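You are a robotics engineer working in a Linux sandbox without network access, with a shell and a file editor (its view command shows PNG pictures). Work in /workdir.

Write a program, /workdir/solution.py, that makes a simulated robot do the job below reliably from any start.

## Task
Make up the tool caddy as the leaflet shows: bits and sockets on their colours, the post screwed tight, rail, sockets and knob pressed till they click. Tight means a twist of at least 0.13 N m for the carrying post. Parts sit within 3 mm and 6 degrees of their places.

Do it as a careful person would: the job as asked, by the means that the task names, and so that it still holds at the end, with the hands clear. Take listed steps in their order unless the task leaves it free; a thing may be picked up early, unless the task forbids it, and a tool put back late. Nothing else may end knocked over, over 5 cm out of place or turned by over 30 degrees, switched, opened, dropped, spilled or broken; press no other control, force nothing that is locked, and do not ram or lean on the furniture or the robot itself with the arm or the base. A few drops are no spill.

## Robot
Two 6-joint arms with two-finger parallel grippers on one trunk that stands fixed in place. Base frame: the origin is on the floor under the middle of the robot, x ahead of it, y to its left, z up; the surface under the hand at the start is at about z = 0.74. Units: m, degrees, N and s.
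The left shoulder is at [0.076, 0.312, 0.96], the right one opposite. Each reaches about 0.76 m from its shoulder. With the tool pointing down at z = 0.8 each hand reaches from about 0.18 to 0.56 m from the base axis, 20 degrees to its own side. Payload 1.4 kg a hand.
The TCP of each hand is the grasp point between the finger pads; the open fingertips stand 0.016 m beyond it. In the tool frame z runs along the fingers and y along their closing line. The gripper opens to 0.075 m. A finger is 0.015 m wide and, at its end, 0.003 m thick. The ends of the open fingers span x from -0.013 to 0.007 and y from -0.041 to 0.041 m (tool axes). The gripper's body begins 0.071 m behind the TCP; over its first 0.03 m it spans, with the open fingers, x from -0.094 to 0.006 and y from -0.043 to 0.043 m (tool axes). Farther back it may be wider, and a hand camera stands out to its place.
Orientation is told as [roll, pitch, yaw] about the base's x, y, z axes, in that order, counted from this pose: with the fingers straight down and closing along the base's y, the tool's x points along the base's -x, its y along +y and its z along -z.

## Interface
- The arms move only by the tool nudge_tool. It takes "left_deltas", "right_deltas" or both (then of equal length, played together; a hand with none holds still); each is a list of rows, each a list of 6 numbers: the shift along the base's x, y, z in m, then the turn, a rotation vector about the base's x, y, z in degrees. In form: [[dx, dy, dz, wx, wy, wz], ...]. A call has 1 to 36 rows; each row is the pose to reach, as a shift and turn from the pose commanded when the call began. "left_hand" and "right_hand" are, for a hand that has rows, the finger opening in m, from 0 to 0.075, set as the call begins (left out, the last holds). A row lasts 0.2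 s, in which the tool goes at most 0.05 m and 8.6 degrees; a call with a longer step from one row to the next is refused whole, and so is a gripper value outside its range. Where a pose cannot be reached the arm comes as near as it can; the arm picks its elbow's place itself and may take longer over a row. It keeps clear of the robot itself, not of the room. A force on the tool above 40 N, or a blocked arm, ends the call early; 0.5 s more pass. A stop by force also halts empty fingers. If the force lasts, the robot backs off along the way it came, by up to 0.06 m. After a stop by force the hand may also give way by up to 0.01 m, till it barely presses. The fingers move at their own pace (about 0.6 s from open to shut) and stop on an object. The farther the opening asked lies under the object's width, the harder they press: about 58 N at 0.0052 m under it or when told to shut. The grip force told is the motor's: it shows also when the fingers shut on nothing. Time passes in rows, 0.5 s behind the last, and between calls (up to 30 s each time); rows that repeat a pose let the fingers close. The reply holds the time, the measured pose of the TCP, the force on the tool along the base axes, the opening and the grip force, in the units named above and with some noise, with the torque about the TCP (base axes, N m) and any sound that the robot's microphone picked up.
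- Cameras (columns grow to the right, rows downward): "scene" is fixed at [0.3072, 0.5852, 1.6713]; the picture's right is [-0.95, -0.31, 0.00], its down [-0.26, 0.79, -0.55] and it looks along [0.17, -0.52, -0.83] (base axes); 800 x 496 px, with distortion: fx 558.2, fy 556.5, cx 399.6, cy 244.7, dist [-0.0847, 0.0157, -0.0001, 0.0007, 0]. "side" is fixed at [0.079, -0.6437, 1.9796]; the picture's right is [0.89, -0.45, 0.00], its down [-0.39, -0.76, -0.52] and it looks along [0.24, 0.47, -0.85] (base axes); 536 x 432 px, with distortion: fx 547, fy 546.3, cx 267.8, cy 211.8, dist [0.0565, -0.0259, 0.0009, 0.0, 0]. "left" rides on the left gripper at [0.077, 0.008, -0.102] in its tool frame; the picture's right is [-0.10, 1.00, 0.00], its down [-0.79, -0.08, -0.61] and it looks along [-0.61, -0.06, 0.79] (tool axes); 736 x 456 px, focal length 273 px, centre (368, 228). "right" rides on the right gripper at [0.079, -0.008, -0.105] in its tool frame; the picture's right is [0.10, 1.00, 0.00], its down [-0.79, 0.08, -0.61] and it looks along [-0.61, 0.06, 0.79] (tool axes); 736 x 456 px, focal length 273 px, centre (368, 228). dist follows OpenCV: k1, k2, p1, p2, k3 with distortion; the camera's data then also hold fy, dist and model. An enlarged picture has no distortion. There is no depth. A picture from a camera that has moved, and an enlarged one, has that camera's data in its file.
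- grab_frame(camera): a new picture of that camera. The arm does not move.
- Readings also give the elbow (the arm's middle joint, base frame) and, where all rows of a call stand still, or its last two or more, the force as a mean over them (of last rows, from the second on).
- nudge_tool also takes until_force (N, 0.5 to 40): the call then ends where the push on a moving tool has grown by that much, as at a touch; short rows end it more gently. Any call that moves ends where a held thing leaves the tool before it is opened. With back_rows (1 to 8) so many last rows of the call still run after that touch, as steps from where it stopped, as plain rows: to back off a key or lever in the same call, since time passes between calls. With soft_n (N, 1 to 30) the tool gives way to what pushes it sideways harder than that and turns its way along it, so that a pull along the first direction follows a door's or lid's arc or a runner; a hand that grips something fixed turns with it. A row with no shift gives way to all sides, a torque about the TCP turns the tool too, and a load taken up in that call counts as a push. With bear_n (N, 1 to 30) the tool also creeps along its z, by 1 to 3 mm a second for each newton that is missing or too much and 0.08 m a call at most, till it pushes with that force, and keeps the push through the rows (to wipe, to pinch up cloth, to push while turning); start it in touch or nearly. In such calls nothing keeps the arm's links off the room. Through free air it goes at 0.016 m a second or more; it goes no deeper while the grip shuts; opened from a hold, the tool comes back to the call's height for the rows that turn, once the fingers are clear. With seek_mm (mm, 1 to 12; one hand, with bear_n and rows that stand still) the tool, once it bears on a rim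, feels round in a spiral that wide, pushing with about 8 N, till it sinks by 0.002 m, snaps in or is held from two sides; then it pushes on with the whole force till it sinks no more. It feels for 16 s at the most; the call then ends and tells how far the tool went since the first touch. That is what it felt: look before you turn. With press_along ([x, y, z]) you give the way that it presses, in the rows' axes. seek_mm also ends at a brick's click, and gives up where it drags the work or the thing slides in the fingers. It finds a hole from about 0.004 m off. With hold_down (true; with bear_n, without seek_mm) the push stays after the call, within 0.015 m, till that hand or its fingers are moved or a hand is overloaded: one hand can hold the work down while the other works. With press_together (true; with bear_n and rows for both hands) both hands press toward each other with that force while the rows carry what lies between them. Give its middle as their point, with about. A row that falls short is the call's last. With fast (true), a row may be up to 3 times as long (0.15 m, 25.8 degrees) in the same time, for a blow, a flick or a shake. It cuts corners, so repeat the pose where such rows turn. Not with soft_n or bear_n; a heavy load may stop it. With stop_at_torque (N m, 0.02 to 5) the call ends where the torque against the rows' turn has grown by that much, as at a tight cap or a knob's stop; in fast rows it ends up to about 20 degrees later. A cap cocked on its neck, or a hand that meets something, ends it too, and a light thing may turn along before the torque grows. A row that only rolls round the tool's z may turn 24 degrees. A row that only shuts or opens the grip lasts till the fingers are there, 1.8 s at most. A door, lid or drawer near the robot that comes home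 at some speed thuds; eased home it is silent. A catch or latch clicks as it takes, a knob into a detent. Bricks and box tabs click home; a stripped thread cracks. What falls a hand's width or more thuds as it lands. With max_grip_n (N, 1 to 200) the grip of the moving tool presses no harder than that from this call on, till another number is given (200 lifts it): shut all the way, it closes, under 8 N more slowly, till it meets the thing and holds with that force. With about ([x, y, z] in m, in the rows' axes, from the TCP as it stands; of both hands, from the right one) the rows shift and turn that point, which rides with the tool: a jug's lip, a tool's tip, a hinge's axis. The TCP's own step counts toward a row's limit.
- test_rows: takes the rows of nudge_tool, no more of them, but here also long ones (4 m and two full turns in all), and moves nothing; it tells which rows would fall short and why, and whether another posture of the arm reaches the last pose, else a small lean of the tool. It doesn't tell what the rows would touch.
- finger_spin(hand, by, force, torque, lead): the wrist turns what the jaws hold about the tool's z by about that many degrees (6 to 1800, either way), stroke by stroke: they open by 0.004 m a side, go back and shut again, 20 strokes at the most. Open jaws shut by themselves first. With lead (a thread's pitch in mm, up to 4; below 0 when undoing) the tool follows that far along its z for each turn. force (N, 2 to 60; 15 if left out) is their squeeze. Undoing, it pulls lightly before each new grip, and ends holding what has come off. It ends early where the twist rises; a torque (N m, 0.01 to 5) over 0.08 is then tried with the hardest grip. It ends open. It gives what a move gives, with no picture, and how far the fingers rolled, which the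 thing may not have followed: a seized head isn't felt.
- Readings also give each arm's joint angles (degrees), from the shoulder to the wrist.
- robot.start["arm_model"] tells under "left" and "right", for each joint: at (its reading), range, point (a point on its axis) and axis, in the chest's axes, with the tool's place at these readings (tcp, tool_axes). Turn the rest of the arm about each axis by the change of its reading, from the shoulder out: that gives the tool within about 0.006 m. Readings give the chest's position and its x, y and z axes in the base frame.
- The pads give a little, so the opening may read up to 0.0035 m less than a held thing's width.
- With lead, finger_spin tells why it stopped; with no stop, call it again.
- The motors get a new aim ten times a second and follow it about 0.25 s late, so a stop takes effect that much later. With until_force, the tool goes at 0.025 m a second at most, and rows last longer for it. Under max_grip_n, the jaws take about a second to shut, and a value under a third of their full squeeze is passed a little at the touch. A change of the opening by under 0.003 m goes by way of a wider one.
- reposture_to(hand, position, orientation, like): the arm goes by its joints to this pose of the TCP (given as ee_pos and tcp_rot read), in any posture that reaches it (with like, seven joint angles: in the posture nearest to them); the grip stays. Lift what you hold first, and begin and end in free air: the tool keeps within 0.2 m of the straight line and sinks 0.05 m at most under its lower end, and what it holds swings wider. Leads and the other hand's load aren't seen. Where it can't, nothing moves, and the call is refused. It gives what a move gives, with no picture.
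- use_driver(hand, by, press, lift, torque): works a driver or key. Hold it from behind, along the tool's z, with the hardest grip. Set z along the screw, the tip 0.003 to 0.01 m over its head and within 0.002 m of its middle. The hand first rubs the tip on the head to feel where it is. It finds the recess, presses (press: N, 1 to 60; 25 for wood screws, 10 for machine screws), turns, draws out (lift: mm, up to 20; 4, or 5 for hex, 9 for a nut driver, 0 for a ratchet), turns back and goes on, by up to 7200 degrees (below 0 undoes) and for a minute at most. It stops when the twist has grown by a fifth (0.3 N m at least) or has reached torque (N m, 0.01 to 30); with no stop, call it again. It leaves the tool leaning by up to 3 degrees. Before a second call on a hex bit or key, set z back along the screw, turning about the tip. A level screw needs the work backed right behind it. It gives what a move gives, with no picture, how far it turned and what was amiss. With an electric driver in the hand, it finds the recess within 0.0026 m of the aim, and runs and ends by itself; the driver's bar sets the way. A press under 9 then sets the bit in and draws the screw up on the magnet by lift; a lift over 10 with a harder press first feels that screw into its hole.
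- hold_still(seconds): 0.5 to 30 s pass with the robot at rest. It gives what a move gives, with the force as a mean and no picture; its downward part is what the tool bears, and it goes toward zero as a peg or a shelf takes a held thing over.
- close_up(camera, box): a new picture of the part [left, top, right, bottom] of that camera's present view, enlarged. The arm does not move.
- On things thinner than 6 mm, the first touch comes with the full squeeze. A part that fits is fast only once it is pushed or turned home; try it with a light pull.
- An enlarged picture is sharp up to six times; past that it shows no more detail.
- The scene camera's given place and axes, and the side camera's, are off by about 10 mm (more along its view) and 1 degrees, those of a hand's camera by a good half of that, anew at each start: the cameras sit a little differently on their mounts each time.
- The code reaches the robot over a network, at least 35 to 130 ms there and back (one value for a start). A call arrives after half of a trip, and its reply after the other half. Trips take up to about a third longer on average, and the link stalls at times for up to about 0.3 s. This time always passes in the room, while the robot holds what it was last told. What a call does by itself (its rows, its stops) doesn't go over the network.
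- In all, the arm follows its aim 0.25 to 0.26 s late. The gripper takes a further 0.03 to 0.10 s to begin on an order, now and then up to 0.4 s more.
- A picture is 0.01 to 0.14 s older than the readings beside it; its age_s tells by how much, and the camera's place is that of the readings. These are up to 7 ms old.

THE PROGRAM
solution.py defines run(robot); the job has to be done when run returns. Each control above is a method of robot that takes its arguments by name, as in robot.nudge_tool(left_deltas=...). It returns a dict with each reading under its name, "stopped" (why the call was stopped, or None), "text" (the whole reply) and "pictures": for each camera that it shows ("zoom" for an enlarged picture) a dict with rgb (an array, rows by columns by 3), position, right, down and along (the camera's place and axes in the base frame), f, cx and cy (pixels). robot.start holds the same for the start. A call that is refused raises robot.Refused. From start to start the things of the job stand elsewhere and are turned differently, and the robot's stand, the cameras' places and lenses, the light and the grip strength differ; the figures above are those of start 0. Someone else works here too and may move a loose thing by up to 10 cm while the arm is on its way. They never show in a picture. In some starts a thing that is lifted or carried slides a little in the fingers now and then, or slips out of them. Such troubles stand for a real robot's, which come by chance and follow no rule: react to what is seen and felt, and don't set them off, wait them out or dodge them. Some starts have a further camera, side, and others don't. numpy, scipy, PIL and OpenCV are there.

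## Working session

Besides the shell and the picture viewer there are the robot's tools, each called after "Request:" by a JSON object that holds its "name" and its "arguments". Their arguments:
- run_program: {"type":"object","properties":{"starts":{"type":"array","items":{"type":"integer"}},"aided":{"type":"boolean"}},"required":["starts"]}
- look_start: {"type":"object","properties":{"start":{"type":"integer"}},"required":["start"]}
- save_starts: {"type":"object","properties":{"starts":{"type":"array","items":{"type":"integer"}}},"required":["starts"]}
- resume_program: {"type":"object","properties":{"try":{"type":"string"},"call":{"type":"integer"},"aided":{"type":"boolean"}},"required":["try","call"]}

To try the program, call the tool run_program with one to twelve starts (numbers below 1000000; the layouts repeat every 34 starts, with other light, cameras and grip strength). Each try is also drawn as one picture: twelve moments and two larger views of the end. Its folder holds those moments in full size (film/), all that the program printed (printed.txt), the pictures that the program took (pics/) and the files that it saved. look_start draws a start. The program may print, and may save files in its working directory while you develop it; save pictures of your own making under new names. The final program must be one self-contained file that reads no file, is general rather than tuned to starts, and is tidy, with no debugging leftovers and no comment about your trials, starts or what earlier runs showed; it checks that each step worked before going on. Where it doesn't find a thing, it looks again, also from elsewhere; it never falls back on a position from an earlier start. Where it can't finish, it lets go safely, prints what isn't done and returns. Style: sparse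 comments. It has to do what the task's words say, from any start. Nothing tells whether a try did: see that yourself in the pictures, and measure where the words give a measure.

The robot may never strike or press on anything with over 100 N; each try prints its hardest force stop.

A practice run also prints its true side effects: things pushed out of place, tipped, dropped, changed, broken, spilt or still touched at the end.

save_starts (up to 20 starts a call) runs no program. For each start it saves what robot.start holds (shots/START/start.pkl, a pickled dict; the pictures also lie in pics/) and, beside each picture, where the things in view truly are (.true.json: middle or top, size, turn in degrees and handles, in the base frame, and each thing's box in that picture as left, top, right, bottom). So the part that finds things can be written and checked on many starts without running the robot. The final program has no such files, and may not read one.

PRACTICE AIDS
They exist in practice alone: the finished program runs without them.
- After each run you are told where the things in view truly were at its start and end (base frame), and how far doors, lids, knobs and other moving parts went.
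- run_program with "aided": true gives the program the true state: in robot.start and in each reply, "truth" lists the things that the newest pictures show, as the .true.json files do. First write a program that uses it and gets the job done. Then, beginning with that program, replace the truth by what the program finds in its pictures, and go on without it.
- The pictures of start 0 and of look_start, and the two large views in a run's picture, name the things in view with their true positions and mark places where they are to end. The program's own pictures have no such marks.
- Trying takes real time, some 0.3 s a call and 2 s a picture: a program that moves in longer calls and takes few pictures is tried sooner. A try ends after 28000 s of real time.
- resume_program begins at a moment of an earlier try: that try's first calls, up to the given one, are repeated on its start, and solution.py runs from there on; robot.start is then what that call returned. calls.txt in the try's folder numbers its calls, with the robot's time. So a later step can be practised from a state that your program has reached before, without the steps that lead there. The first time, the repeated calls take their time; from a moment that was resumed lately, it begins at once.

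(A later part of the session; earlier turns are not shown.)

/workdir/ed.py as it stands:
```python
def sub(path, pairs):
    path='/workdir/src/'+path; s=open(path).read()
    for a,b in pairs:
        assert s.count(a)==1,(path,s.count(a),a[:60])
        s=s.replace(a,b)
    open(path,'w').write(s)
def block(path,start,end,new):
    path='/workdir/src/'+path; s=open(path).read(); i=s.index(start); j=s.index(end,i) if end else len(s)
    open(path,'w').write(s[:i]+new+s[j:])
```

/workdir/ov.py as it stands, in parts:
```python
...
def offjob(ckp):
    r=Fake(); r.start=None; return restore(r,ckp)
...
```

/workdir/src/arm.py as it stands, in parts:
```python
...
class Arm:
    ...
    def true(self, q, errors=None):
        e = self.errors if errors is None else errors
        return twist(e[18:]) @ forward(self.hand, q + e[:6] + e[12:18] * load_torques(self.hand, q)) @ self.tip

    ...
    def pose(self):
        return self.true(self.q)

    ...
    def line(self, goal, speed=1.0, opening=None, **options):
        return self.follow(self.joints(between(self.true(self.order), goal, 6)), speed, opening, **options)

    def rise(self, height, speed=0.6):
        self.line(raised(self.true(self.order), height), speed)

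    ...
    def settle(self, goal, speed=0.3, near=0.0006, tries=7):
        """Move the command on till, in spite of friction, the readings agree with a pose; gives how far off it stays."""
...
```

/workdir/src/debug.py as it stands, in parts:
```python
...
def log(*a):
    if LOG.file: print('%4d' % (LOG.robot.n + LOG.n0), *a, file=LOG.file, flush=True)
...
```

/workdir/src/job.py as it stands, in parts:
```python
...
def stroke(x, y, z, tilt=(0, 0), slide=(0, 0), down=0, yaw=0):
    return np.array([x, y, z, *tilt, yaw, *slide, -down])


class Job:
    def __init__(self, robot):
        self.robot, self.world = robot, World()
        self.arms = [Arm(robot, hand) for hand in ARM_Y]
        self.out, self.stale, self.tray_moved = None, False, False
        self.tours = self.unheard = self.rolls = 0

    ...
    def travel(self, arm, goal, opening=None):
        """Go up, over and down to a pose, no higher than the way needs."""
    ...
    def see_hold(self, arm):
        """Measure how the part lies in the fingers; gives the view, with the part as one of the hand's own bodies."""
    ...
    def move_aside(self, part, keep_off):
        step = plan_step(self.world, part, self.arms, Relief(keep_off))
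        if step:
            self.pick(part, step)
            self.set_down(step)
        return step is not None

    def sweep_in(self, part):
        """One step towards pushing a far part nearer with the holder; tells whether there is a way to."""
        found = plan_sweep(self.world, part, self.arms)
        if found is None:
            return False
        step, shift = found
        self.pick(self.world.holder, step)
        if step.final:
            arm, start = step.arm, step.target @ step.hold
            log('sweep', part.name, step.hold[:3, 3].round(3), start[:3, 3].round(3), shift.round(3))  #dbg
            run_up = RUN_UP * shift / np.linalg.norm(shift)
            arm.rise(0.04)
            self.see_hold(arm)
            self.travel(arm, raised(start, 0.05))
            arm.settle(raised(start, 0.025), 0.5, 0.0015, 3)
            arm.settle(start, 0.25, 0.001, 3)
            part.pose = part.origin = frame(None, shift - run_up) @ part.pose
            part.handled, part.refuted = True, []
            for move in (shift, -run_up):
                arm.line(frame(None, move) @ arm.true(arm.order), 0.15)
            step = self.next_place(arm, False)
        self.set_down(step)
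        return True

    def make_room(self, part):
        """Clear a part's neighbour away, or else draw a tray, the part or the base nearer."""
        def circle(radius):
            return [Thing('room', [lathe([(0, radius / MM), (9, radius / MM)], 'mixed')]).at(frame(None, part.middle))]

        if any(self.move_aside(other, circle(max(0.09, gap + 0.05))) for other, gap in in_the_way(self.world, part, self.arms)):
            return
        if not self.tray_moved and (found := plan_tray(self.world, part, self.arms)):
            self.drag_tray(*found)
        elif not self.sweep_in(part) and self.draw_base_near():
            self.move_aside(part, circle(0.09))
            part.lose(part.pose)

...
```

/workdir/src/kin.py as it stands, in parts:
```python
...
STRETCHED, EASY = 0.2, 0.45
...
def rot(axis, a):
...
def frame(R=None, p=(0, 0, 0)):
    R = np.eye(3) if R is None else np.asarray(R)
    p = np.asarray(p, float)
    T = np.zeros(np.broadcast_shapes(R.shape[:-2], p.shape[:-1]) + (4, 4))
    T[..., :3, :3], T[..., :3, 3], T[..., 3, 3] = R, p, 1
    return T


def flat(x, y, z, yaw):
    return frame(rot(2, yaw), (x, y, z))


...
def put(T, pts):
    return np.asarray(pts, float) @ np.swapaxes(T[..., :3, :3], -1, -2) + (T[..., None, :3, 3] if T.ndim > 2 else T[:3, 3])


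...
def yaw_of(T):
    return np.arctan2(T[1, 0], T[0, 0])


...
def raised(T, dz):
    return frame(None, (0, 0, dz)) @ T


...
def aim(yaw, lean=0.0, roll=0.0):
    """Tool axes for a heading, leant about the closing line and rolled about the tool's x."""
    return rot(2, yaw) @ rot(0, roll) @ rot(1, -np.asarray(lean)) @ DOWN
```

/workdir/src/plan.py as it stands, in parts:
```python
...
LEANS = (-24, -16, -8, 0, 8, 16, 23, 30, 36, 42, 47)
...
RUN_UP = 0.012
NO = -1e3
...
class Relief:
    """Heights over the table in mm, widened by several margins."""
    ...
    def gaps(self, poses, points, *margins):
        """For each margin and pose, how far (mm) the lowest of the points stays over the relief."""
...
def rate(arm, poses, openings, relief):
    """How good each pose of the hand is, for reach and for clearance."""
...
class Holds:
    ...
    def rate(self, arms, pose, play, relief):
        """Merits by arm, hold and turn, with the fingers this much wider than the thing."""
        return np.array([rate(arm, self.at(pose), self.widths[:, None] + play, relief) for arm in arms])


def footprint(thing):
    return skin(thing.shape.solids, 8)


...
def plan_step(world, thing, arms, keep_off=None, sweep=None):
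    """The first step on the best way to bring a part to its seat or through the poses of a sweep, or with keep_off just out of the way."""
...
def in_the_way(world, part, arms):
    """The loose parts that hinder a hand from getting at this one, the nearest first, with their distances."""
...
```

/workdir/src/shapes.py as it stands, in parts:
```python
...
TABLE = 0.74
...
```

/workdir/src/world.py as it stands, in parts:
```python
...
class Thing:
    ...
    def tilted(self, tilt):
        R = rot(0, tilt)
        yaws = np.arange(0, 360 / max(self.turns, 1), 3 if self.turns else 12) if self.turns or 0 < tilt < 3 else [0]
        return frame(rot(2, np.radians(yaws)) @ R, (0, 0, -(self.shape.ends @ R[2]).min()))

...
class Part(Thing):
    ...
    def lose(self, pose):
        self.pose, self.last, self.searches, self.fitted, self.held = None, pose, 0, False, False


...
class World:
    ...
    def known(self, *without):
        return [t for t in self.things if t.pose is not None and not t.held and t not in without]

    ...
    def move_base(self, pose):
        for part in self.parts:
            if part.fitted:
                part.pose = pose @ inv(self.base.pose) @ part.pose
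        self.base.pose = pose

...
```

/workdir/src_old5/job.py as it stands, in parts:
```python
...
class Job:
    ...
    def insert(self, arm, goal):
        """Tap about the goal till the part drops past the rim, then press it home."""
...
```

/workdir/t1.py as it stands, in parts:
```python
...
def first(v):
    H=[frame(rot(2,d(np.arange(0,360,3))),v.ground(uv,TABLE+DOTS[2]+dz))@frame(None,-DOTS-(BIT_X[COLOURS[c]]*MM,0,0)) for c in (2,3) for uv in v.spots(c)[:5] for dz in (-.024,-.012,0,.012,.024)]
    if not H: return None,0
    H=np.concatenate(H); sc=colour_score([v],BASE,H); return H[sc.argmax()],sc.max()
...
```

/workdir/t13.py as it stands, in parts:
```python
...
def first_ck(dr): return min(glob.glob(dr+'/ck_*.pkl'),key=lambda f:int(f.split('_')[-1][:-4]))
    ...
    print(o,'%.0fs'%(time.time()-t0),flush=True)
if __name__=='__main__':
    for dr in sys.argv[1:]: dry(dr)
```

View /workdir/o.png

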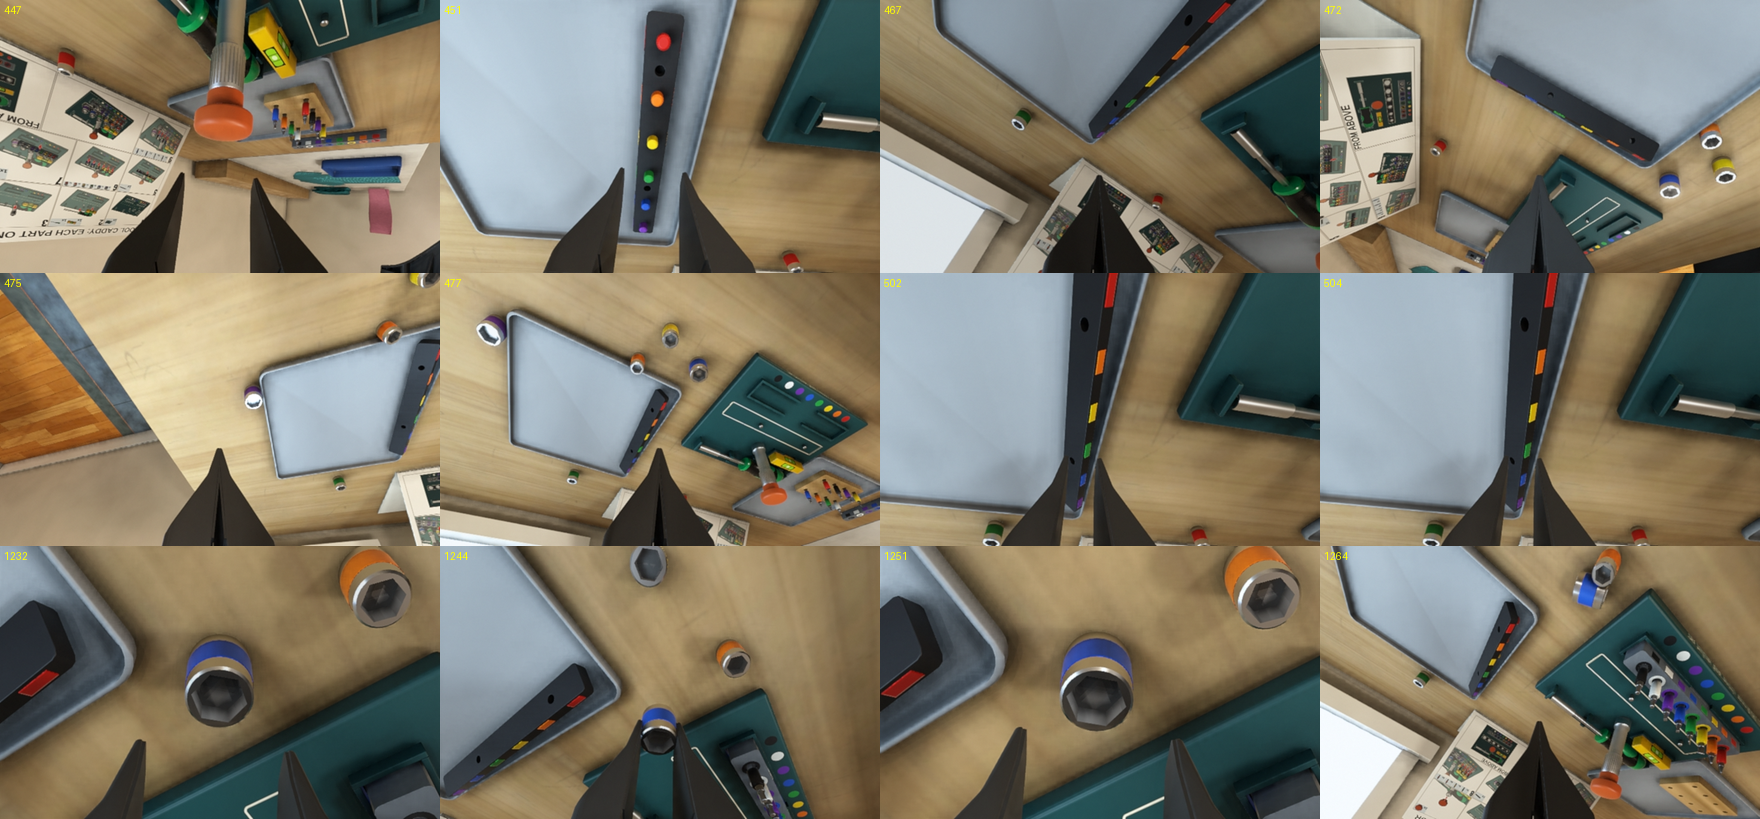

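```bash
cd /workdir; sed -n 1,250p src/plan.py; grep -n "RAIL_GRIPS\|def across\|def around" -A3 src/parts.py | head -50; grep -n "def rail_solids" -A12 src/parts.py; grep -n "def tray_solids" -A10 src/parts.py
```

```text
import cv2
import numpy as np
from scipy.spatial import ConvexHull
from kin import *
from world import *

MARGINS = (2, 4, 8, 16, 32)
LEANS = (-24, -16, -8, 0, 8, 16, 23, 30, 36, 42, 47)
SKEWS = [(0, 0), (0, -12), (0, 12), (0, -22), (0, 22)] + [(s * skew, r * roll) for skew, roll in ((15, 0), (30, 0), (42, 0), (30, 12), (42, 12), (42, 22))
                    for s in (-1, 1) for r in ((-1, 1) if roll else (0,))]
# Lean, and how far short of the middle the fingers grip, for what is almost out of reach.
FAR = ((44, 11), (49, 11), (54, 11), (54, 14), (57, 14), (60, 14))
LYING = (40, 46, 52, 70, 90, 110, 128, 134, 140, 180, -70, -90, -110)
RUN_UP = 0.012
NO = -1e3


def skin(solids, spacing):
    """Points all over convex solids, about so many mm apart."""
    found = []
    for points in solids:
        for a, b, c in points[ConvexHull(points).simplices]:
            n = int(max(np.linalg.norm(e) for e in (a - b, b - c, c - a)) / (spacing * MM)) + 1
            found += [(i * a + j * b + (n - i - j) * c) / n for i in range(n + 1) for j in range(n + 1 - i)]
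    found = np.array(found)
    corners = np.concatenate(solids)
    found = np.concatenate([corners, found])
    return found[np.unique((found / (spacing * MM)).round(), axis=0, return_index=True)[1]]


TIPS = [skin(finger.solids[:2], 3) for finger in FINGERS]
ROOTS = [skin(finger.solids[2:], 10) for finger in FINGERS]
BODY = np.concatenate([skin(PALM.solids, 18), skin(Shape(camera_solids()).solids, 12)])
MOTOR = skin(Shape(motor_solids()).solids, 20)
SIGHT = np.linspace(0.25, 0.9, 8)[:, None] * (0.077, 0, -0.102)


def apart(pair, opening):
    return np.concatenate([points + (0, side * opening / 2, 0) for points, side in zip(pair, (1, -1))])


class Relief:
    """Heights over the table in mm, widened by several margins."""

    def __init__(self, things, widest=16):
        height = np.zeros((np.diff(AREA, axis=0)[0] / MM).astype(int), np.uint8)
        solids = [put(thing.pose, points) for thing in things for points in thing.shape.solids]
        for points in sorted(solids, key=lambda p: p[:, 2].max()):
            corners = cv2.convexHull(((points[:, 1::-1] - AREA[0, ::-1]) / MM * 8).astype(np.int32))
            cv2.fillConvexPoly(height, corners, int(np.clip((points[:, 2].max() - TABLE) / MM + 0.5, 0, 255)), shift=3)
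        self.maps, done = {}, 0.8
        for margin in MARGINS[:MARGINS.index(widest) + 1]:
            size = 2 * int(round(margin - done)) + 1
            self.maps[margin] = height = cv2.dilate(height, cv2.getStructuringElement(cv2.MORPH_ELLIPSE if margin < 32 else cv2.MORPH_RECT, (size, size)))
            done = margin

    def under(self, points, margin):
        height = self.maps[margin]
        i, j = (np.clip((points[..., k] - AREA[0, k]) / MM + 0.5, 0, height.shape[k] - 1).astype(np.int32) for k in (0, 1))
        return height[i, j]

    def gaps(self, poses, points, *margins):
        """For each margin and pose, how far (mm) the lowest of the points stays over the relief."""
        gaps = []
        for some in np.array_split(poses, len(poses) // 200 + 1):
            placed = put(some, points)
            gaps.append([((placed[..., 2] - TABLE) / MM - self.under(placed, margin)).min(-1) for margin in margins])
        return np.concatenate(gaps, 1)


def rate(arm, poses, openings, relief):
    """How good each pose of the hand is, for reach and for clearance."""
    shape, poses, openings = poses.shape[:-2], poses.reshape(-1, 4, 4), np.broadcast_to(openings, poses.shape[:-2]).ravel()
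    merit, k = np.full(len(poses), NO), np.flatnonzero(poses[:, 2, 2] < -0.45)
    room = np.minimum(arm.room(poses[k]), arm.room(raised(poses[k], 0.06)))
    k, room = k[room > 0.03], room[room > 0.03]
    tilt = np.arccos(np.minimum(-poses[k, 2, 2], 1))
    merit[k] = -2.2 * tilt ** 2 - 4 * np.maximum(0.3 - room, 0) - 0.05 * abs(arm.joints(poses[k])[:, 5])
    for pose in arm.shunned:
        merit[k] -= 1.5 * (np.linalg.norm(poses[k, :2, 3] - pose[:2, 3], axis=1) < 0.02) * ((poses[k, :3, :3] * pose[:3, :3]).sum((1, 2)) > 2.9)
    for opening in np.unique(openings[k]):
        j = k[openings[k] == opening]
        tight, fair, wide = (gap > 0.8 for gap in relief.gaps(poses[j], apart(TIPS, opening), 2, 4, 8))
        merit[j] += np.where(tight, -1.2 * ~fair - 0.4 * ~wide, NO)
        j = j[tight]
        near, far = relief.gaps(poses[j], np.concatenate([apart(ROOTS, opening), BODY]), 8, 16)
        near = np.minimum(near, relief.gaps(arm.motor(poses[j]), MOTOR, 16)[0])
        merit[j] += np.where(near > 1.5, -2 * (near < 4) - 0.8 * (far < 12) - 2.5 * (relief.gaps(poses[j], SIGHT, 8)[0] < -18), NO)
    return np.maximum(merit, NO).reshape(shape)


class Holds:
    """The ways to hold a thing: poses of the hand in the thing's frame, each in several turns about its z."""

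    def __init__(self, thing):
        x0, _, z0, _, width0 = thing.grips[0]
        ways = [(*grip, lean, 0) for grip in thing.grips for lean in LEANS]
        if thing.toppled:
            bar = thing.shape.solids[0] @ rot(0, thing.toppled).T / MM
            grips = across((0, -8, 8), bar[:, 1].mean(), [bar[:, 2].max() + 8], np.ptp(bar[:, 1]))
            ways = [(*grip, lean, 0) for grip in grips for lean in LEANS]
        elif not thing.upright and not thing.turns:
            waist = thing.shape.middle[2] / MM + 2 + 8 * (thing.name == 'post')
            ways += [(0, 0, waist, 0, width0, lean, back) for lean in LYING for back in (3, 7, 11, 13.5, 16)]
        else:
            ways += [(x, y, min(z0 + 4, thing.brim) - drop, heading, width, lean, back) for x, y, z, heading, width in thing.grips
                     if z == z0 and thing.name not in ('base', 'tray') for drop in (0, 3.5, 7) for lean, back in FAR]
        x, y, z, heading, width, lean, back = np.array(ways).T
        poses = frame(aim(np.radians(heading), np.radians(lean)), np.c_[x, y, z] * MM) @ frame(None, back[:, None] * (0, 0, -MM))
        self.poses = frame(rot(0, -thing.toppled)) @ poses
        self.widths, self.makeshift = width * MM, back > 0
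        self.costs = abs(x - x0) / 40 + back / 8 + 0.6 * (np.maximum(z - z0, 0) / 8) ** 1.5
        if thing.name == 'rail':
            self.costs += 1.5 * (width < width0 / 2) + 4 * (abs(x) > 20) + 4 * (abs(x) > 30)
        if thing.name == 'holder':
            self.costs += 7 * (abs(x) > 50)
        if not thing.turns:
            self.costs += np.clip(-lean, 0, 24) / 16
        self.spins = frame(rot(2, np.arange(thing.turns or 36) * 2 * np.pi / (thing.turns or 36)))

    def at(self, pose):
        return pose @ self.spins @ self.poses[:, None]

    def rate(self, arms, pose, play, relief):
        """Merits by arm, hold and turn, with the fingers this much wider than the thing."""
        return np.array([rate(arm, self.at(pose), self.widths[:, None] + play, relief) for arm in arms])


def footprint(thing):
    return skin(thing.shape.solids, 8)


def resting_places(world, thing, arms, relief, towards, keep_off=None):
    """Free, level places to put a thing down, handy for one arm or both."""
    xy = cells(0.02).reshape(-1, 2)
    reach = np.array([np.hypot(xy[:, 0] - 0.06, xy[:, 1] - ARM_Y[arm.hand]) for arm in arms])
    good = (xy[:, 0] > 0.235) & (abs(xy[:, 1]) < 0.5) & (reach.min(0) < 0.5) & world.table[::5, ::5].ravel()
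    xy, reach = xy[good], reach[:, good]
    places = np.c_[xy, world.floor(np.c_[xy, np.full(len(xy), TABLE)])]
    unhandy = np.maximum(abs(reach - 0.38) - 0.05, 0) * 10
    detour = np.linalg.norm(xy - towards[:2], axis=1) + np.linalg.norm(xy - thing.middle[:2], axis=1)
    crowding = 0.01 * np.minimum(cv2.blur(relief.maps[16], (90, 90))[::20, ::20].ravel()[good], 30)
    points, found = footprint(thing), []
    rests = thing.tipping() if thing.toppled else thing.rests(not thing.upright and not thing.turns)[:2]
    for rest in np.concatenate([r[::max(len(r) * max(thing.turns, 1) // 12, 1)] for r in rests]):
        poses = frame(None, places - put(rest, thing.shape.middle) * (1, 1, 0)) @ rest
        spots = put(poses, points)
        free = (relief.under(spots, 16) == ((places[:, 2:] - TABLE) / MM).round()).all(1) & (places[:, 2] < TABLE + 0.01)
        free &= spots[..., 0].min(1) > 0.2
        if keep_off is not None:
            free &= (keep_off.under(spots, 16) == 0).all(1)
        for cost in (*unhandy, unhandy.max(0)):
            cost = np.where(free, cost + detour + crowding, np.inf)
            for _ in range(1 if thing.turns and not thing.toppled else 3):
                if np.isfinite(cost.min()):
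                    found.append(poses[cost.argmin()])
                    cost[np.linalg.norm(xy - xy[cost.argmin()], axis=1) < 0.08] = np.inf
    return found


class Step:
    """One arm takes a thing with the hand at `grasp` and sets it at `target`, holding it as `hold`."""

    def __init__(self, merit, arm, grasp, opening, hold, width, target, final):
        self.merit, self.arm, self.grasp, self.opening = merit, arm, grasp, opening
        self.hold, self.width, self.target, self.final = hold, width, target, final


def pick_options(thing, holds, arms, relief, bare, rough):
    """By arm and hold: the best merit, the hand's pose and its opening. A rough pick turns a bar as the fingers shut."""
    poses, openings, costs = [holds.at(thing.pose)], [holds.widths + 0.016], [0]
    for skew, roll in np.radians(SKEWS[1:]) if rough else [(0, 0)]:
        turned = poses[0].copy()
        turned[..., :3, :3] = rot(2, skew) @ turned[..., :3, :3] @ rot(0, roll)
        opening = holds.widths + (0.008 if not rough else 0.018 + 0.05 * abs(skew))
        turned[..., 2, 3] += abs(np.sin(roll)) * 0.022
        poses.append(turned), openings.append(np.minimum(opening, 0.075)), costs.append(0.3 + 3 * abs(skew) + 5 * abs(roll))
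    poses, openings = np.stack(poses, 1), np.stack(openings, 1)
    merit = np.array([rate(arm, poses, openings[..., None], relief) for arm in arms]) - np.array(costs)[:, None]
    k, own = np.nonzero(merit.max(0) > NO / 2), Relief([thing], 2)
    for width in np.unique(holds.widths[k[0]]):
        j = tuple(index[holds.widths[k[0]] == width] for index in k)
        swept = np.concatenate([apart(TIPS, width + more) for more in (0, 0.009, 0.018)[:2 + rough]])
        bite = -np.max([own.gaps(poses[j], finger + (0, side * width / 2, 0), 2)[0] for finger, side in zip(TIPS, (1, -1))], 0)
        merit[(slice(None), *j)] += NO * ((bare.gaps(poses[j], swept, 2)[0] < 0.8) | (rough & (bite < 4)))
    if rough:
        held = poses[k] @ inv(holds.poses[k[0]])
        held = np.array([flat(*pose[:2, 3], thing.pose[2, 3], yaw_of(pose)) for pose in held]).reshape(-1, 4, 4)
        merit[(slice(None), *k)] -= 4 * (bare.gaps(held, footprint(thing), 4)[0] < -3) * (k[1] > 0)
    merit = merit.reshape(len(arms), len(poses), -1)
    best, index = merit.argmax(-1), np.arange(len(poses))
    return merit.max(-1), poses.reshape(len(poses), -1, 4, 4)[index, best], openings[index, best // len(holds.spins)]


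def plan_step(world, thing, arms, keep_off=None, sweep=None):
    """The first step on the best way to bring a part to its seat or through the poses of a sweep, or with keep_off just out of the way."""
    relief, bare = Relief(world.known()), Relief(world.known(thing))
    holds, goals = Holds(thing), [world.base.pose @ thing.seat] if sweep is None else sweep
    seat, starts = goals[0], [pick_options(thing, holds, arms, relief, bare, False)]
    ends = np.min([holds.rate(arms, goal, 0.005, bare) for goal in goals], 0)
    ends -= (holds.costs + (5 if sweep is None else -NO) * holds.makeshift)[:, None]

    def step(merit, start, place, pose, final):
        total = start[0] + place.max(-1)
        a, h = np.unravel_index(total.argmax(), total.shape)
        target = pose @ holds.spins[place[a, h].argmax()]
        return Step(merit + total[a, h], arms[a], start[1][a, h], start[2][a, h], holds.poses[h], holds.widths[h], target, final)

    steps = [step(0, starts[0], ends, seat, True)] if keep_off is None else []
    if not steps or steps[0].merit < -3.5:
        if thing.turns and starts[0][0][:, holds.costs < 6].max() < -2.5:
            starts.append(pick_options(thing, holds, arms, relief, bare, True))
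        places = resting_places(world, thing, arms, bare, seat[:3, 3], keep_off)
        merits = np.array([holds.rate(arms, pose, 0.016, bare) - holds.costs[:, None] for pose in places])
        worth = np.zeros(len(places))
        if keep_off is None and places and not thing.toppled:
            best = merits.max(-1)
            worth = (best + ends.max(-1)).max((1, 2))
            for _ in range(2):
                onward = (best + worth[:, None, None]).max(0) - 2.5
                worth = np.maximum(worth, (best + onward).max((1, 2)))
        steps += [step(w - 2.5 - 3 * (thing in world.bits), start, merit, pose, False) for start in starts for w, merit, pose in zip(worth, merits, places)]
    best = max(steps, key=lambda s: s.merit, default=None)
    return best if best and best.merit > NO / 2 else None


def plan_place(world, arm, to_seat):
    """Where the thing in the hand can go: to its seat if that is asked, else to a free place, if need be on a slant."""
    thing, hold, width = arm.grasp.thing, arm.grasp.hold, arm.grasp.width
    relief, spins = Relief(world.known()), Holds(thing).spins
    seat = world.base.pose @ thing.seat
    places = np.array(resting_places(world, thing, [arm], relief, seat[:3, 3]) + [thing.origin])
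    for final, slant in [(True, 0)] * to_seat + [(False, slant) for slant in (0, 20, -20, 40, -40, 65, -65, 90, -90)]:
        tilt = rot(1, np.radians(slant))
        targets = (seat if final else places[:, None]) @ spins @ frame(tilt, (0, 0, -(thing.shape.ends @ tilt[2]).min()))
        targets = targets.reshape(-1, 4, 4)
        merit = rate(arm, targets @ hold, width + (0.005 if final else 0.016), relief)
        if merit.max() > NO / 2:
            return Step(merit.max(), arm, None, None, hold, width, targets[merit.argmax()], final)
    return None


def in_the_way(world, part, arms):
    """The loose parts that hinder a hand from getting at this one, the nearest first, with their distances."""
    points, holds = put(part.pose, footprint(part)), Holds(part)
    loose = [other for other in world.known(part) if other in world.parts and not other.fitted]
    gaps = [other.shape.distance(put(inv(other.pose), points), 0.25).min() for other in loose]

    def free(*without):
        return holds.rate(arms, part.pose, 0.008, Relief(world.known(part, *without))).max() > NO / 2
117:def across(xs, y, zs, width, heading=0):
118-    """Grips as (x, y, z, heading, width), from both ends."""
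119-    return [(x, y, z, heading + flip, width) for x in xs for z in zs for flip in (0, 180)]
120-
--
122:def around(zs, width):
123-    return [(0, 0, z, 0, width) for z in zs]
124-
125-
--
128:RAIL_GRIPS = (across((0, -15, 15, -28, 28, -38, 38, -45, 45), 0, (18, 21), 24)
129-              + [grip for heading in (0, 45, 90, 135) for grip in across((-18.2, 18.2), 0, [28], 8.8, heading)])
130-HOLDER_GRIPS = across((0, -20, 20, -40, 40), 0, (20, 25, 31), 24) + across((-62, 62, -78, 78), 0, [16], 24)
131-BASE_GRIPS = (across((-60, -35, 35, 60), HOLDER_Y, [33.7], 31) + across((LEVEL_X - 25, LEVEL_X + 25), POST_Y, [33.7], 22.6)
37:def rail_solids():
38-    solids = [box(-105, 105, -12, 12, 0, 10, 'black', 0.7, 0.5)]
39-    solids += [lathe([(10, 4.4), (17.9, 4.4), (19, 3.3)], colour, x, sides=16) for colour, x in SOCKET_X.items()]
40-    return solids
41-
42-
43-def holder_solids():
44-    solids = [box(-95, 95, -12, 12, 0, 20, 'grey', 0.5, 0.4)]
45-    for colour, x in BIT_X.items():
46-        solids += [disc(x, 0, 20.1, 7.75, colour), disc(x, 0, 20.2, 5, 'mixed', 0)]
47-    return solids
48-
49-
91:def tray_solids():
92-    solids = [box(-126, 126, -116, 116, 0, 4, 'tray', 0)]
93-    for s in (-1, 1):
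94-        solids += [box(*sorted((s * 123, s * 128.5)), -114, 114, 0, 13, 'tray'), box(-124, 124, *sorted((s * 112.5, s * 118)), 0, 13, 'tray')]
95-    return solids
96-
97-
98-def finger_solids(side):
99-    sections = [(16, -5, 3), (0, -20, 5), (-14, -35, 7.5), (-50, -88, 22), (-71, -90, 22)]
100-    return [([(x, side * y, z) for z, back, thick in pair for x in (back, 5) for y in (0, thick)], 'dark', 0)
101-            for pair in zip(sections, sections[1:])]
```

```bash
cd /workdir; sed -n 250,312p src/plan.py; ls x*.py | tail -5; cat $(ls -t x*.py | head -1); cat t58.py | head -40
```

```text
        return holds.rate(arms, part.pose, 0.008, Relief(world.known(part, *without))).max() > NO / 2

    for n, k in enumerate(np.argsort(gaps)[:8]):
        if gaps[k] < 0.06 and n < 3 or gaps[k] < 0.25 and free(loose[k]) and not free():
            yield loose[k], gaps[k]


def plan_sweep(world, part, arms):
    """How the holder, held by one end, can push a far part nearer on a slant: the holder's next step, and the stroke."""
    holder, load, ways = world.holder, put(part.pose, footprint(part)), []
    arm = min(arms, key=lambda arm: abs(part.middle[1] - ARM_Y[arm.hand]))
    out = part.middle - (0.06, ARM_Y[arm.hand], part.middle[2])
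    if holder.pose is None or holder.fitted or part is holder or np.linalg.norm(out) < 0.66:
        return None
    holds, picks, points, relief = Holds(holder), Holds(part), footprint(holder), Relief(world.known(holder, part))
    for slant, dip in np.radians([(side * slant, dip) for slant in range(10, 50, 5) for side in (-1, 1) for dip in (0, 7, 14)]):
        heading = rot(2, np.arctan2(out[1], out[0]) + slant)
        push = heading[:, 1] * np.sign(slant)
        x, y, _ = load[(load @ push).argmin()] - (holder.shape.hi[1] + RUN_UP) * push + 0.018 * heading[:, 0]
        start = frame(heading @ rot(1, dip), (x, y, TABLE + 0.004)) @ frame(None, (-holder.shape.hi[0], 0, 0))
        for length in (0.04, 0.065, 0.09, 0.115):
            shifts, moved = frame(None, np.linspace(0, length + RUN_UP, 8)[:, None] * push), length * push
            if relief.gaps(shifts @ start, points, 4).min() < 2 or relief.under(put(shifts, load), 4).any():
                break
            merit = np.min([holds.rate([arm], shift @ start, 0.005, relief)[0, :, 0] for shift in shifts[[0, -1]]], 0)
            merit, gain = (merit + NO * holds.makeshift - holds.costs / 5).max(), np.linalg.norm(out) - np.linalg.norm(out + moved)
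            if gain > 0.006 and merit > NO / 2:
                merit += 200 * min(gain, 0.045) + max(picks.rate([arm], frame(None, moved) @ part.pose, 0.016, relief).max(), -12)
                ways.append((merit, shifts @ start))
    for _, poses in sorted(ways, key=lambda way: -way[0])[:4]:
        steps = [plan_step(world, holder, arms, sweep=poses @ frame(rot(2, flip))) for flip in (0, np.pi)]
        if any(steps):
            return max(filter(None, steps), key=lambda step: step.merit), (poses[-1] - poses[0])[:3, 3]
    return None


def turning_room(world, arms):
    """By arm and turn: how far from its limits the arm stays while it screws the post in."""
    poses = Holds(world.post).at(world.base.pose @ world.post.seat)[LEANS.index(0)]
    poses = [poses @ frame(rot(2, a)) for a in np.radians((-50, -25, 0, 25, 50))] + [raised(poses, 0.06)]
    return np.array([arm.room(np.array(poses)).min(0) for arm in arms])


def plan_screw(world, arms):
    """A grip on the post from straight above, from which the wrist can turn well both ways."""
    holds, k, room = Holds(world.post), LEANS.index(0), turning_room(world, arms)
    poses, width = holds.at(world.base.pose @ world.post.seat)[k], holds.widths[k]
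    merit = np.array([rate(arm, poses, width + 0.016, Relief(world.known())) for arm in arms]) - 4 * np.maximum(0.3 - room, 0) + NO * (room < 0.03)
    a, spin = np.unravel_index(merit.argmax(), merit.shape)
    return Step(merit.max(), arms[a], poses[spin], width + 0.016, holds.poses[k], width, None, True) if merit.max() > NO / 2 else None


def plan_drag(world, arms):
    """Where to draw the base so that all its seats are in easy reach: (step, parts in the way)."""
    base = world.base
    shifts = np.array([(x, y, 0) for x in np.arange(-0.22, 0.06, 0.01) for y in np.arange(-0.12, 0.125, 0.01)]).round(3)
    poses = frame(None, shifts) @ base.pose

    def reach(points):
        return np.array([np.hypot(points[..., 0] - 0.06, points[..., 1] - ARM_Y[arm.hand]) for arm in arms])

    stud = reach(put(poses, world.post.seat[None, :3, 3])[:, 0]).min(0)
    moved, fine = shifts.any(1), world.post.fast or turning_room(world, arms).max() > 0.08
x22.py
x23.py
x24.py
x25.py
xr.py
def run(robot):
    job = Job(robot); arm = job.arms[1]
    goal = np.radians([0, 65, 40, 56, 20, 60])
    def shot(tag):
        p = robot.close_up(camera='right', box=[168, 40, 568, 288])['pictures']['zoom']
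        print(tag, arm.reply['clock'], np.degrees(solve('right', camera_pose(p) @ inv(arm.mount), 0)[0]).round(1), arm.reply['right_wrist_force'])
    def come(g=goal, speed=1.8):
        arm.follow([arm.joints(station(arm, *PARK))], 1.5, 0)
        arm.follow([g], speed, .05, 1)
    come(); robot.grab_frame(camera='scene'); shot('at once')
    for k in range(3):
        arm.play(arm.order[None]); shot('row')
    robot.grab_frame(camera='scene')
    come(); arm.note(robot.hold_still(seconds=0.5)); shot('hold_still')
    come(arm.joints(raised(arm.true(goal), .015))); arm.follow([goal], .7, rest=1); shot('down')
    come(goal, 0.6); shot('slow')
    come(goal, 0.8); shot('0.8')
    come(arm.column(arm.true(goal), .89)[-1]); shot('up'); arm.follow([goal], .7, rest=1); shot('down')
from t13 import *
import os
import job as jm
def fake(self,path,opening=None,may_stop=False,**o):
    P=forward(self.hand,np.vstack([self.order,path])); assert np.linalg.norm(np.diff(P[:,:3,3],axis=0),axis=1).max()<(0.15 if o.get('fast') else 0.05)
    self.q=self.order=path[-1]; self.reply={'text':'','stopped':None}
Arm.play=fake
def take(self,thing,step): self.travel(step.arm,raised(step.grasp,.05),step.opening); step.arm.settle(step.grasp); print('  take',thing.name,say(step),step.hold[:3,3].round(3))
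def seat(self,step):
    p=step.arm.grasp.thing; p.pose=step.target; p.fitted=True; p.held=False; step.arm.grasp=None
Job.draw_base_near=lambda s:True; Job.take=take; Job.see_hold=lambda s,a:None; Job.look=lambda s,a:None; Job.seat=seat
for dr,name,dx,skip in (('032_start116','orange socket',.007,0),('032_start116','orange socket',.025,0),('032_start116','orange socket',.007,1),('032_start120','level',.03,0),('043_start156','knob',.01,0),('044_start156','knob',-.02,1)):
    dr=glob.glob('runs/*'+dr[3:])[-1] if not os.path.exists('runs/'+dr) else 'runs/'+dr
    J=offjob(first_ck(dr)); W,arms=J.world,J.arms; t0=time.time()
    for a in arms: a.stretch=STRETCHED; a.shunned=[]; a.grasp=None; a.order=a.q; a.clicks=0
    J.rolls=0; J.tray_moved=False
    W.holder.grips=HOLDER_GRIPS; p=[t for t in W.parts if t.name==name][0]; p.pose=frame(None,(dx,0,0))@p.pose
    for t in W.parts[:W.parts.index(p)]*(1-skip): t.pose=W.base.pose@t.seat; t.fitted=True
    print(dr,name,dx,skip)
    for k in range(8):
        r=J.bring_to_seat(p)
        if r or p.pose is None: break
        print('     ',p.pose[:2,3].round(3))
    print(' ->',r,'%.0fs'%(time.time()-t0),flush=True)
```

```bash
cd /workdir; ls -d runs/*start134 runs/*start168 runs/*start100 runs/*start32 2>/dev/null; cat > t80.py <<'EOF'
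from t13 import *
import sys
dr=sorted(glob.glob('runs/*start168'))[-1]
J=offjob(first_ck(dr)); W,arms=J.world,J.arms
for a in arms: a.stretch=STRETCHED; a.shunned=[]; a.grasp=None; a.order=a.q
W.move_base(flat(.394,.053,TABLE,-np.pi/2))
for t in W.parts[:4]: t.pose=W.base.pose@t.seat; t.fitted=True
print([t.pose[:2,3].round(3) for t in W.trays], W.rail.pose[:3,3].round(3))
p=W.rail
def place(tilt,y,yaw=4,x=.508):
    r=p.tilted(np.radians(tilt))[0]; r=frame(rot(2,np.radians(yaw)))@r
    m=put(r,p.shape.middle); p.pose=frame(None,(x-m[0],y-m[1],TABLE+.004))@r
if __name__=='__main__':
  for tilt in (-134,134,-90,90,180):
    for y in (-.146,-.155,-.17,-.22):
        place(tilt,y); t0=time.time(); s=plan_step(W,p,arms)
        print(tilt,y,'up',p.pose[:3,2].round(2),None if s is None else (s.arm.hand,round(s.merit,1),s.grasp[:3,2].round(2),round(s.width,3),s.target[:3,2].round(2)),[o.name for o,g in in_the_way(W,p,arms)] if s is None else '','%.0fs'%(time.time()-t0),flush=True)
EOF
timeout 500 python3 t80.py
```

```text
runs/036_start134
runs/045_start168
[array([0.526, 0.288]), array([ 0.507, -0.264])] [ 0.508 -0.185  0.744]
-134 -0.146 up [-0.05  0.72 -0.69] ('right', np.float64(-8.4), array([ 0.48, -0.54, -0.69]), np.float64(0.01), array([0.37, 0.64, 0.68]))  1s
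-134 -0.155 up [-0.05  0.72 -0.69] ('right', np.float64(-9.2), array([ 0.41, -0.36, -0.84]), np.float64(0.01), array([0.37, 0.64, 0.68]))  1s
-134 -0.17 up [-0.05  0.72 -0.69] None ['orange socket'] 1s
-134 -0.22 up [-0.05  0.72 -0.69] ('right', np.float64(-9.0), array([ 0.41, -0.36, -0.84]), np.float64(0.01), array([0.37, 0.64, 0.68]))  0s
134 -0.146 up [ 0.05 -0.72 -0.69] ('right', np.float64(-9.0), array([ 0.35,  0.41, -0.84]), np.float64(0.01), array([ 0.  , -0.74,  0.68]))  0s
134 -0.155 up [ 0.05 -0.72 -0.69] ('right', np.float64(-9.0), array([ 0.35,  0.41, -0.84]), np.float64(0.01), array([ 0.  , -0.74,  0.68]))  0s
134 -0.17 up [ 0.05 -0.72 -0.69] ('right', np.float64(-9.0), array([ 0.35,  0.41, -0.84]), np.float64(0.01), array([ 0.  , -0.74,  0.68]))  0s
134 -0.22 up [ 0.05 -0.72 -0.69] ('right', np.float64(-9.0), array([ 0.35,  0.41, -0.84]), np.float64(0.01), array([ 0.  , -0.74,  0.68]))  0s
-90 -0.146 up [-0.07  1.    0.  ] ('right', np.float64(-5.8), array([ 0.14,  0.01, -0.99]), np.float64(0.01), array([0.37, 0.64, 0.68]))  0s
-90 -0.155 up [-0.07  1.    0.  ] ('right', np.float64(-5.8), array([ 0.14,  0.01, -0.99]), np.float64(0.01), array([0.37, 0.64, 0.68]))  0s
-90 -0.17 up [-0.07  1.    0.  ] ('right', np.float64(-5.8), array([ 0.14,  0.01, -0.99]), np.float64(0.01), array([0.37, 0.64, 0.68]))  0s
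-90 -0.22 up [-0.07  1.    0.  ] ('right', np.float64(-5.8), array([ 0.14,  0.01, -0.99]), np.float64(0.01), array([0.37, 0.64, 0.68]))  0s
90 -0.146 up [ 0.07 -1.    0.  ] ('right', np.float64(-5.8), array([ 0.14,  0.01, -0.99]), np.float64(0.01), array([ 0.  , -0.74,  0.68]))  0s
90 -0.155 up [ 0.07 -1.    0.  ] ('right', np.float64(-5.8), array([ 0.14,  0.01, -0.99]), np.float64(0.01), array([ 0.  , -0.74,  0.68]))  0s
90 -0.17 up [ 0.07 -1.    0.  ] ('right', np.float64(-5.8), array([ 0.14,  0.01, -0.99]), np.float64(0.01), array([ 0.  , -0.74,  0.68]))  0s
90 -0.22 up [ 0.07 -1.    0.  ] ('right', np.float64(-5.8), array([ 0.14,  0.01, -0.99]), np.float64(0.01), array([ 0.  , -0.74,  0.68]))  1s
180 -0.146 up [ 0. -0. -1.] None ['orange socket'] 1s
180 -0.155 up [ 0. -0. -1.] None ['orange socket'] 1s
180 -0.17 up [ 0. -0. -1.] None ['orange socket'] 1s
180 -0.22 up [ 0. -0. -1.] None ['orange socket'] 1s
```

```bash
cd /workdir; cat > /tmp/fix.py <<'EOF'
import sys; sys.path.insert(0,'/workdir')
from ed import *
sub('plan.py', [('''def turning_room(world, arms):''', '''def plan_shove(world, part, arms):
    """How the shut fingers can push a toppled bar foot first, so that it rolls back or slides clear: the arm, its start and the stroke."""
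    relief, points, yaw, ways = Relief(world.known(part)), put(part.pose, footprint(part)), yaw_of(part.pose), []
    flips, leans = np.radians([(flip, lean) for flip in (0, 180) for lean in LEANS]).T
    for push in np.outer((-1, 1), rot(2, yaw)[:, 1]):
        shifts = frame(None, np.linspace(0, RUN_UP + 0.03, 6)[:, None] * push)
        if push @ part.pose[:3, 2] > 0.2 or relief.gaps(shifts[2:], points, 2).min() < -4:
            continue
        x, y, _ = part.middle + (((points - part.middle) @ push).min() - RUN_UP) * push
        starts = frame(aim(yaw + flips, leans), np.tile((x, y, points[:, 2].max() - 0.009), (len(leans), 1))) @ frame(None, (0, 0, -0.016))
        for arm in arms:
            merit = rate(arm, shifts[:, None] @ starts, 0.0, relief).min(0)
            if merit.max() > NO / 2:
                ways.append((merit.max(), arm, starts[merit.argmax()], shifts[-1, :3, 3]))
    return max(ways, key=lambda way: way[0])[1:] if ways else None


def turning_room(world, arms):''')])
sub('job.py', [('''            run_up = RUN_UP * shift / np.linalg.norm(shift)
            arm.rise(0.04)
            self.see_hold(arm)
            self.travel(arm, raised(start, 0.05))
            arm.settle(raised(start, 0.025), 0.5, 0.0015, 3)
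            arm.settle(start, 0.25, 0.001, 3)
            part.pose = part.origin = frame(None, shift - run_up) @ part.pose
            part.handled, part.refuted = True, []
            for move in (shift, -run_up):
                arm.line(frame(None, move) @ arm.true(arm.order), 0.15)
''', '''            arm.rise(0.04)
            self.see_hold(arm)
            self.shove(part, arm, start, shift)
'''),
('''    def sweep_in(self, part):''', '''    def shove(self, part, arm, start, shift):
        """Come down beside a part, push it along and draw back a little."""
        run_up = RUN_UP * shift / np.linalg.norm(shift)
        self.travel(arm, raised(start, 0.05), 0.0)
        arm.settle(raised(start, 0.025), 0.5, 0.0015, 3)
        arm.settle(start, 0.25, 0.001, 3)
        part.pose = part.origin = frame(None, shift - run_up) @ part.pose
        part.handled, part.refuted = True, []
        for move in (shift, -run_up):
            arm.line(frame(None, move) @ arm.true(arm.order), 0.15)

    def sweep_in(self, part):'''),
('''        """Clear a part's neighbour away, or else draw a tray, the part or the base nearer."""''',
 '''        """Push a toppled part clear or take a part's neighbour away, or else draw a tray, the part or the base nearer."""'''),
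('''        if any(self.move_aside(other, circle(max(0.09, gap + 0.05))) for other, gap in in_the_way(self.world, part, self.arms)):
            return
''', '''        if part.toppled and self.shoves < 4 and (found := plan_shove(self.world, part, self.arms)):
            log('shove', part.name, found[1][:3, 3].round(3), found[2].round(3))  #dbg
            self.shoves += 1
            self.shove(part, *found)
            part.lose(part.pose)
            return
        for other in in_the_way(self.world, part, self.arms):
            if self.move_aside(other, circle(max(0.09, np.linalg.norm(other.middle - part.middle) + 0.04))):
                return
'''),
("self.tours = self.unheard = self.rolls = 0", "self.tours = self.unheard = self.rolls = self.shoves = 0")])
sub('plan.py', [("the nearest first, with their distances.", "the nearest first."), ("            yield loose[k], gaps[k]", "            yield loose[k]")])
EOF
python3 /tmp/fix.py; cat > t81.py <<'EOF'
from t80 import *
for tilt in (-134,134,-90,180):
    for y in (-.163,-.167,-.17,-.175,-.22):
        place(tilt,y); s=plan_step(W,p,arms); f=plan_shove(W,p,arms)
        print(tilt,y,s is not None, None if f is None else (f[0].hand,f[1][:3,3].round(3),f[1][:3,2].round(2),f[2].round(3)),flush=True)
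EOF
timeout 500 python3 t81.py; grep -n "reposture\|^4[0-6][0-9] " runs/054_start202/calls.txt | sed -n 1,75p | tr '\n' ';'; cat x22.py
```

```text
[array([0.526, 0.288]), array([ 0.507, -0.264])] [ 0.508 -0.185  0.744]
-134 -0.163 False ('right', array([ 0.504, -0.142,  0.775]), array([ 0.14,  0.01, -0.99]), array([ 0.003, -0.042, -0.   ]))
-134 -0.167 False ('right', array([ 0.504, -0.146,  0.775]), array([ 0.14,  0.01, -0.99]), array([ 0.003, -0.042, -0.   ]))
-134 -0.17 False ('right', array([ 0.504, -0.149,  0.775]), array([ 0.14,  0.01, -0.99]), array([ 0.003, -0.042, -0.   ]))
-134 -0.175 True ('right', array([ 0.504, -0.154,  0.775]), array([ 0.14,  0.01, -0.99]), array([ 0.003, -0.042, -0.   ]))
-134 -0.22 True ('right', array([ 0.504, -0.199,  0.775]), array([ 0.14,  0.01, -0.99]), array([ 0.003, -0.042, -0.   ]))
134 -0.163 True None
134 -0.167 True None
134 -0.17 True None
134 -0.175 True None
134 -0.22 True ('right', array([ 0.507, -0.241,  0.775]), array([ 0.14,  0.01, -0.99]), array([-0.003,  0.042,  0.   ]))
-90 -0.163 True ('right', array([ 0.504, -0.143,  0.775]), array([ 0.14,  0.01, -0.99]), array([ 0.003, -0.042, -0.   ]))
-90 -0.167 True ('right', array([ 0.504, -0.147,  0.775]), array([ 0.14,  0.01, -0.99]), array([ 0.003, -0.042, -0.   ]))
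-90 -0.17 True ('right', array([ 0.504, -0.15 ,  0.775]), array([ 0.14,  0.01, -0.99]), array([ 0.003, -0.042, -0.   ]))
-90 -0.175 True ('right', array([ 0.504, -0.155,  0.775]), array([ 0.14,  0.01, -0.99]), array([ 0.003, -0.042, -0.   ]))
-90 -0.22 True ('right', array([ 0.504, -0.2  ,  0.775]), array([ 0.14,  0.01, -0.99]), array([ 0.003, -0.042, -0.   ]))
180 -0.163 False ('right', array([ 0.506, -0.139,  0.77 ]), array([ 0.,  0., -1.]), array([ 0.003, -0.042, -0.   ]))
180 -0.167 False ('right', array([ 0.506, -0.143,  0.77 ]), array([ 0.,  0., -1.]), array([ 0.003, -0.042, -0.   ]))
180 -0.17 False ('right', array([ 0.506, -0.146,  0.77 ]), array([ 0.,  0., -1.]), array([ 0.003, -0.042, -0.   ]))
180 -0.175 False ('right', array([ 0.506, -0.151,  0.77 ]), array([ 0.,  0., -1.]), array([ 0.003, -0.042, -0.   ]))
180 -0.22 False ('right', array([ 0.507, -0.244,  0.77 ]), array([ 0.14,  0.01, -0.99]), array([-0.003,  0.042,  0.   ]))
177:177 247.2 s reposture_to;358:358 560.1 s reposture_to;398:398 621.2 s reposture_to;400:400 623.3 s nudge_tool;401:401 624.7 s nudge_tool;402:402 624.8 s close_up;403:403 626.9 s nudge_tool;404:404 629.5 s nudge_tool;405:405 631.8 s nudge_tool;406:406 631.9 s close_up;407:407 633.1 s nudge_tool;408:408 633.9 s nudge_tool;409:409 634.9 s nudge_tool;410:410 635.6 s nudge_tool;411:411 636.4 s nudge_tool;412:412 637.6 s nudge_tool;413:413 638.4 s nudge_tool;414:414 639.1 s nudge_tool;415:415 640.1 s nudge_tool;416:416 642.0 s nudge_tool;417:417 642.8 s nudge_tool;418:418 643.6 s reposture_to;419:419 645.8 s nudge_tool;420:420 648.0 s nudge_tool;421:421 649.3 s nudge_tool;422:422 649.4 s close_up;423:423 650.6 s nudge_tool;424:424 653.4 s nudge_tool;425:425 655.2 s nudge_tool;426:426 655.2 s close_up;427:427 656.8 s nudge_tool;428:428 660.4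 s nudge_tool;429:429 660.5 s close_up;430:430 662.3 s nudge_tool;431:431 662.4 s close_up;432:432 663.9 s nudge_tool;433:433 664.0 s close_up;434:434 666.0 s nudge_tool;435:435 666.1 s close_up;436:436 668.3 s nudge_tool;437:437 668.3 s close_up;438:438 670.1 s nudge_tool;439:439 670.2 s close_up;440:440 671.8 s nudge_tool;441:441 673.2 s nudge_tool;442:442 673.2 s close_up;443:443 675.0 s nudge_tool;444:444 675.1 s close_up;445:445 676.7 s nudge_tool;446:446 676.8 s close_up;447:447 678.8 s nudge_tool;448:448 678.8 s close_up;449:449 681.0 s nudge_tool;450:450 681.1 s close_up;451:451 682.9 s nudge_tool;452:452 683.0 s close_up;453:453 698.4 s nudge_tool;454:454 701.0 s nudge_tool;455:455 701.1 s close_up;456:456 703.7 s nudge_tool;457:457 703.8 s close_up;458:458 705.9 s nudge_tool;459:459 709.2 s nudge_tool;460:460 710.4 s nudge_tool;461:461 710.4 s close_up;462:462 711.4 s nudge_tool;463:463 714.4 s nudge_tool;464:464 716.2 s nudge_tool;465:465 716.2 s close_up;466:466 717.9 s nudge_tool;467:467 720.2 s nudge_tool;468:468 721.6 s nudge_tool;469:469 721.6 s close_up;1016:1016 1422.2 s reposture_to;1017:1017 1423.0 s reposture_to;def run(robot):
    robot = Rec(robot); job = Job(robot); LOG.job = job
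    job.survey(); checkpoint(job, 'survey'); W = job.world
    reach = lambda t: min(np.hypot(t.middle[0] - .06, t.middle[1] - y) for y in ARM_Y.values())
    part = max(W.parts, key=reach)
    def attempt():
        log('REACH', part.name, '%.3f' % reach(part))
        if job.sweep_in(part): return False
        if reach(part) < .7:
            job.move_aside(part, []); return True
        job.make_room(part)
    try: job.persist(part, attempt)
    except Exception as reason:
        import traceback; log('STOP', traceback.format_exc())
    job.withdraw()
```

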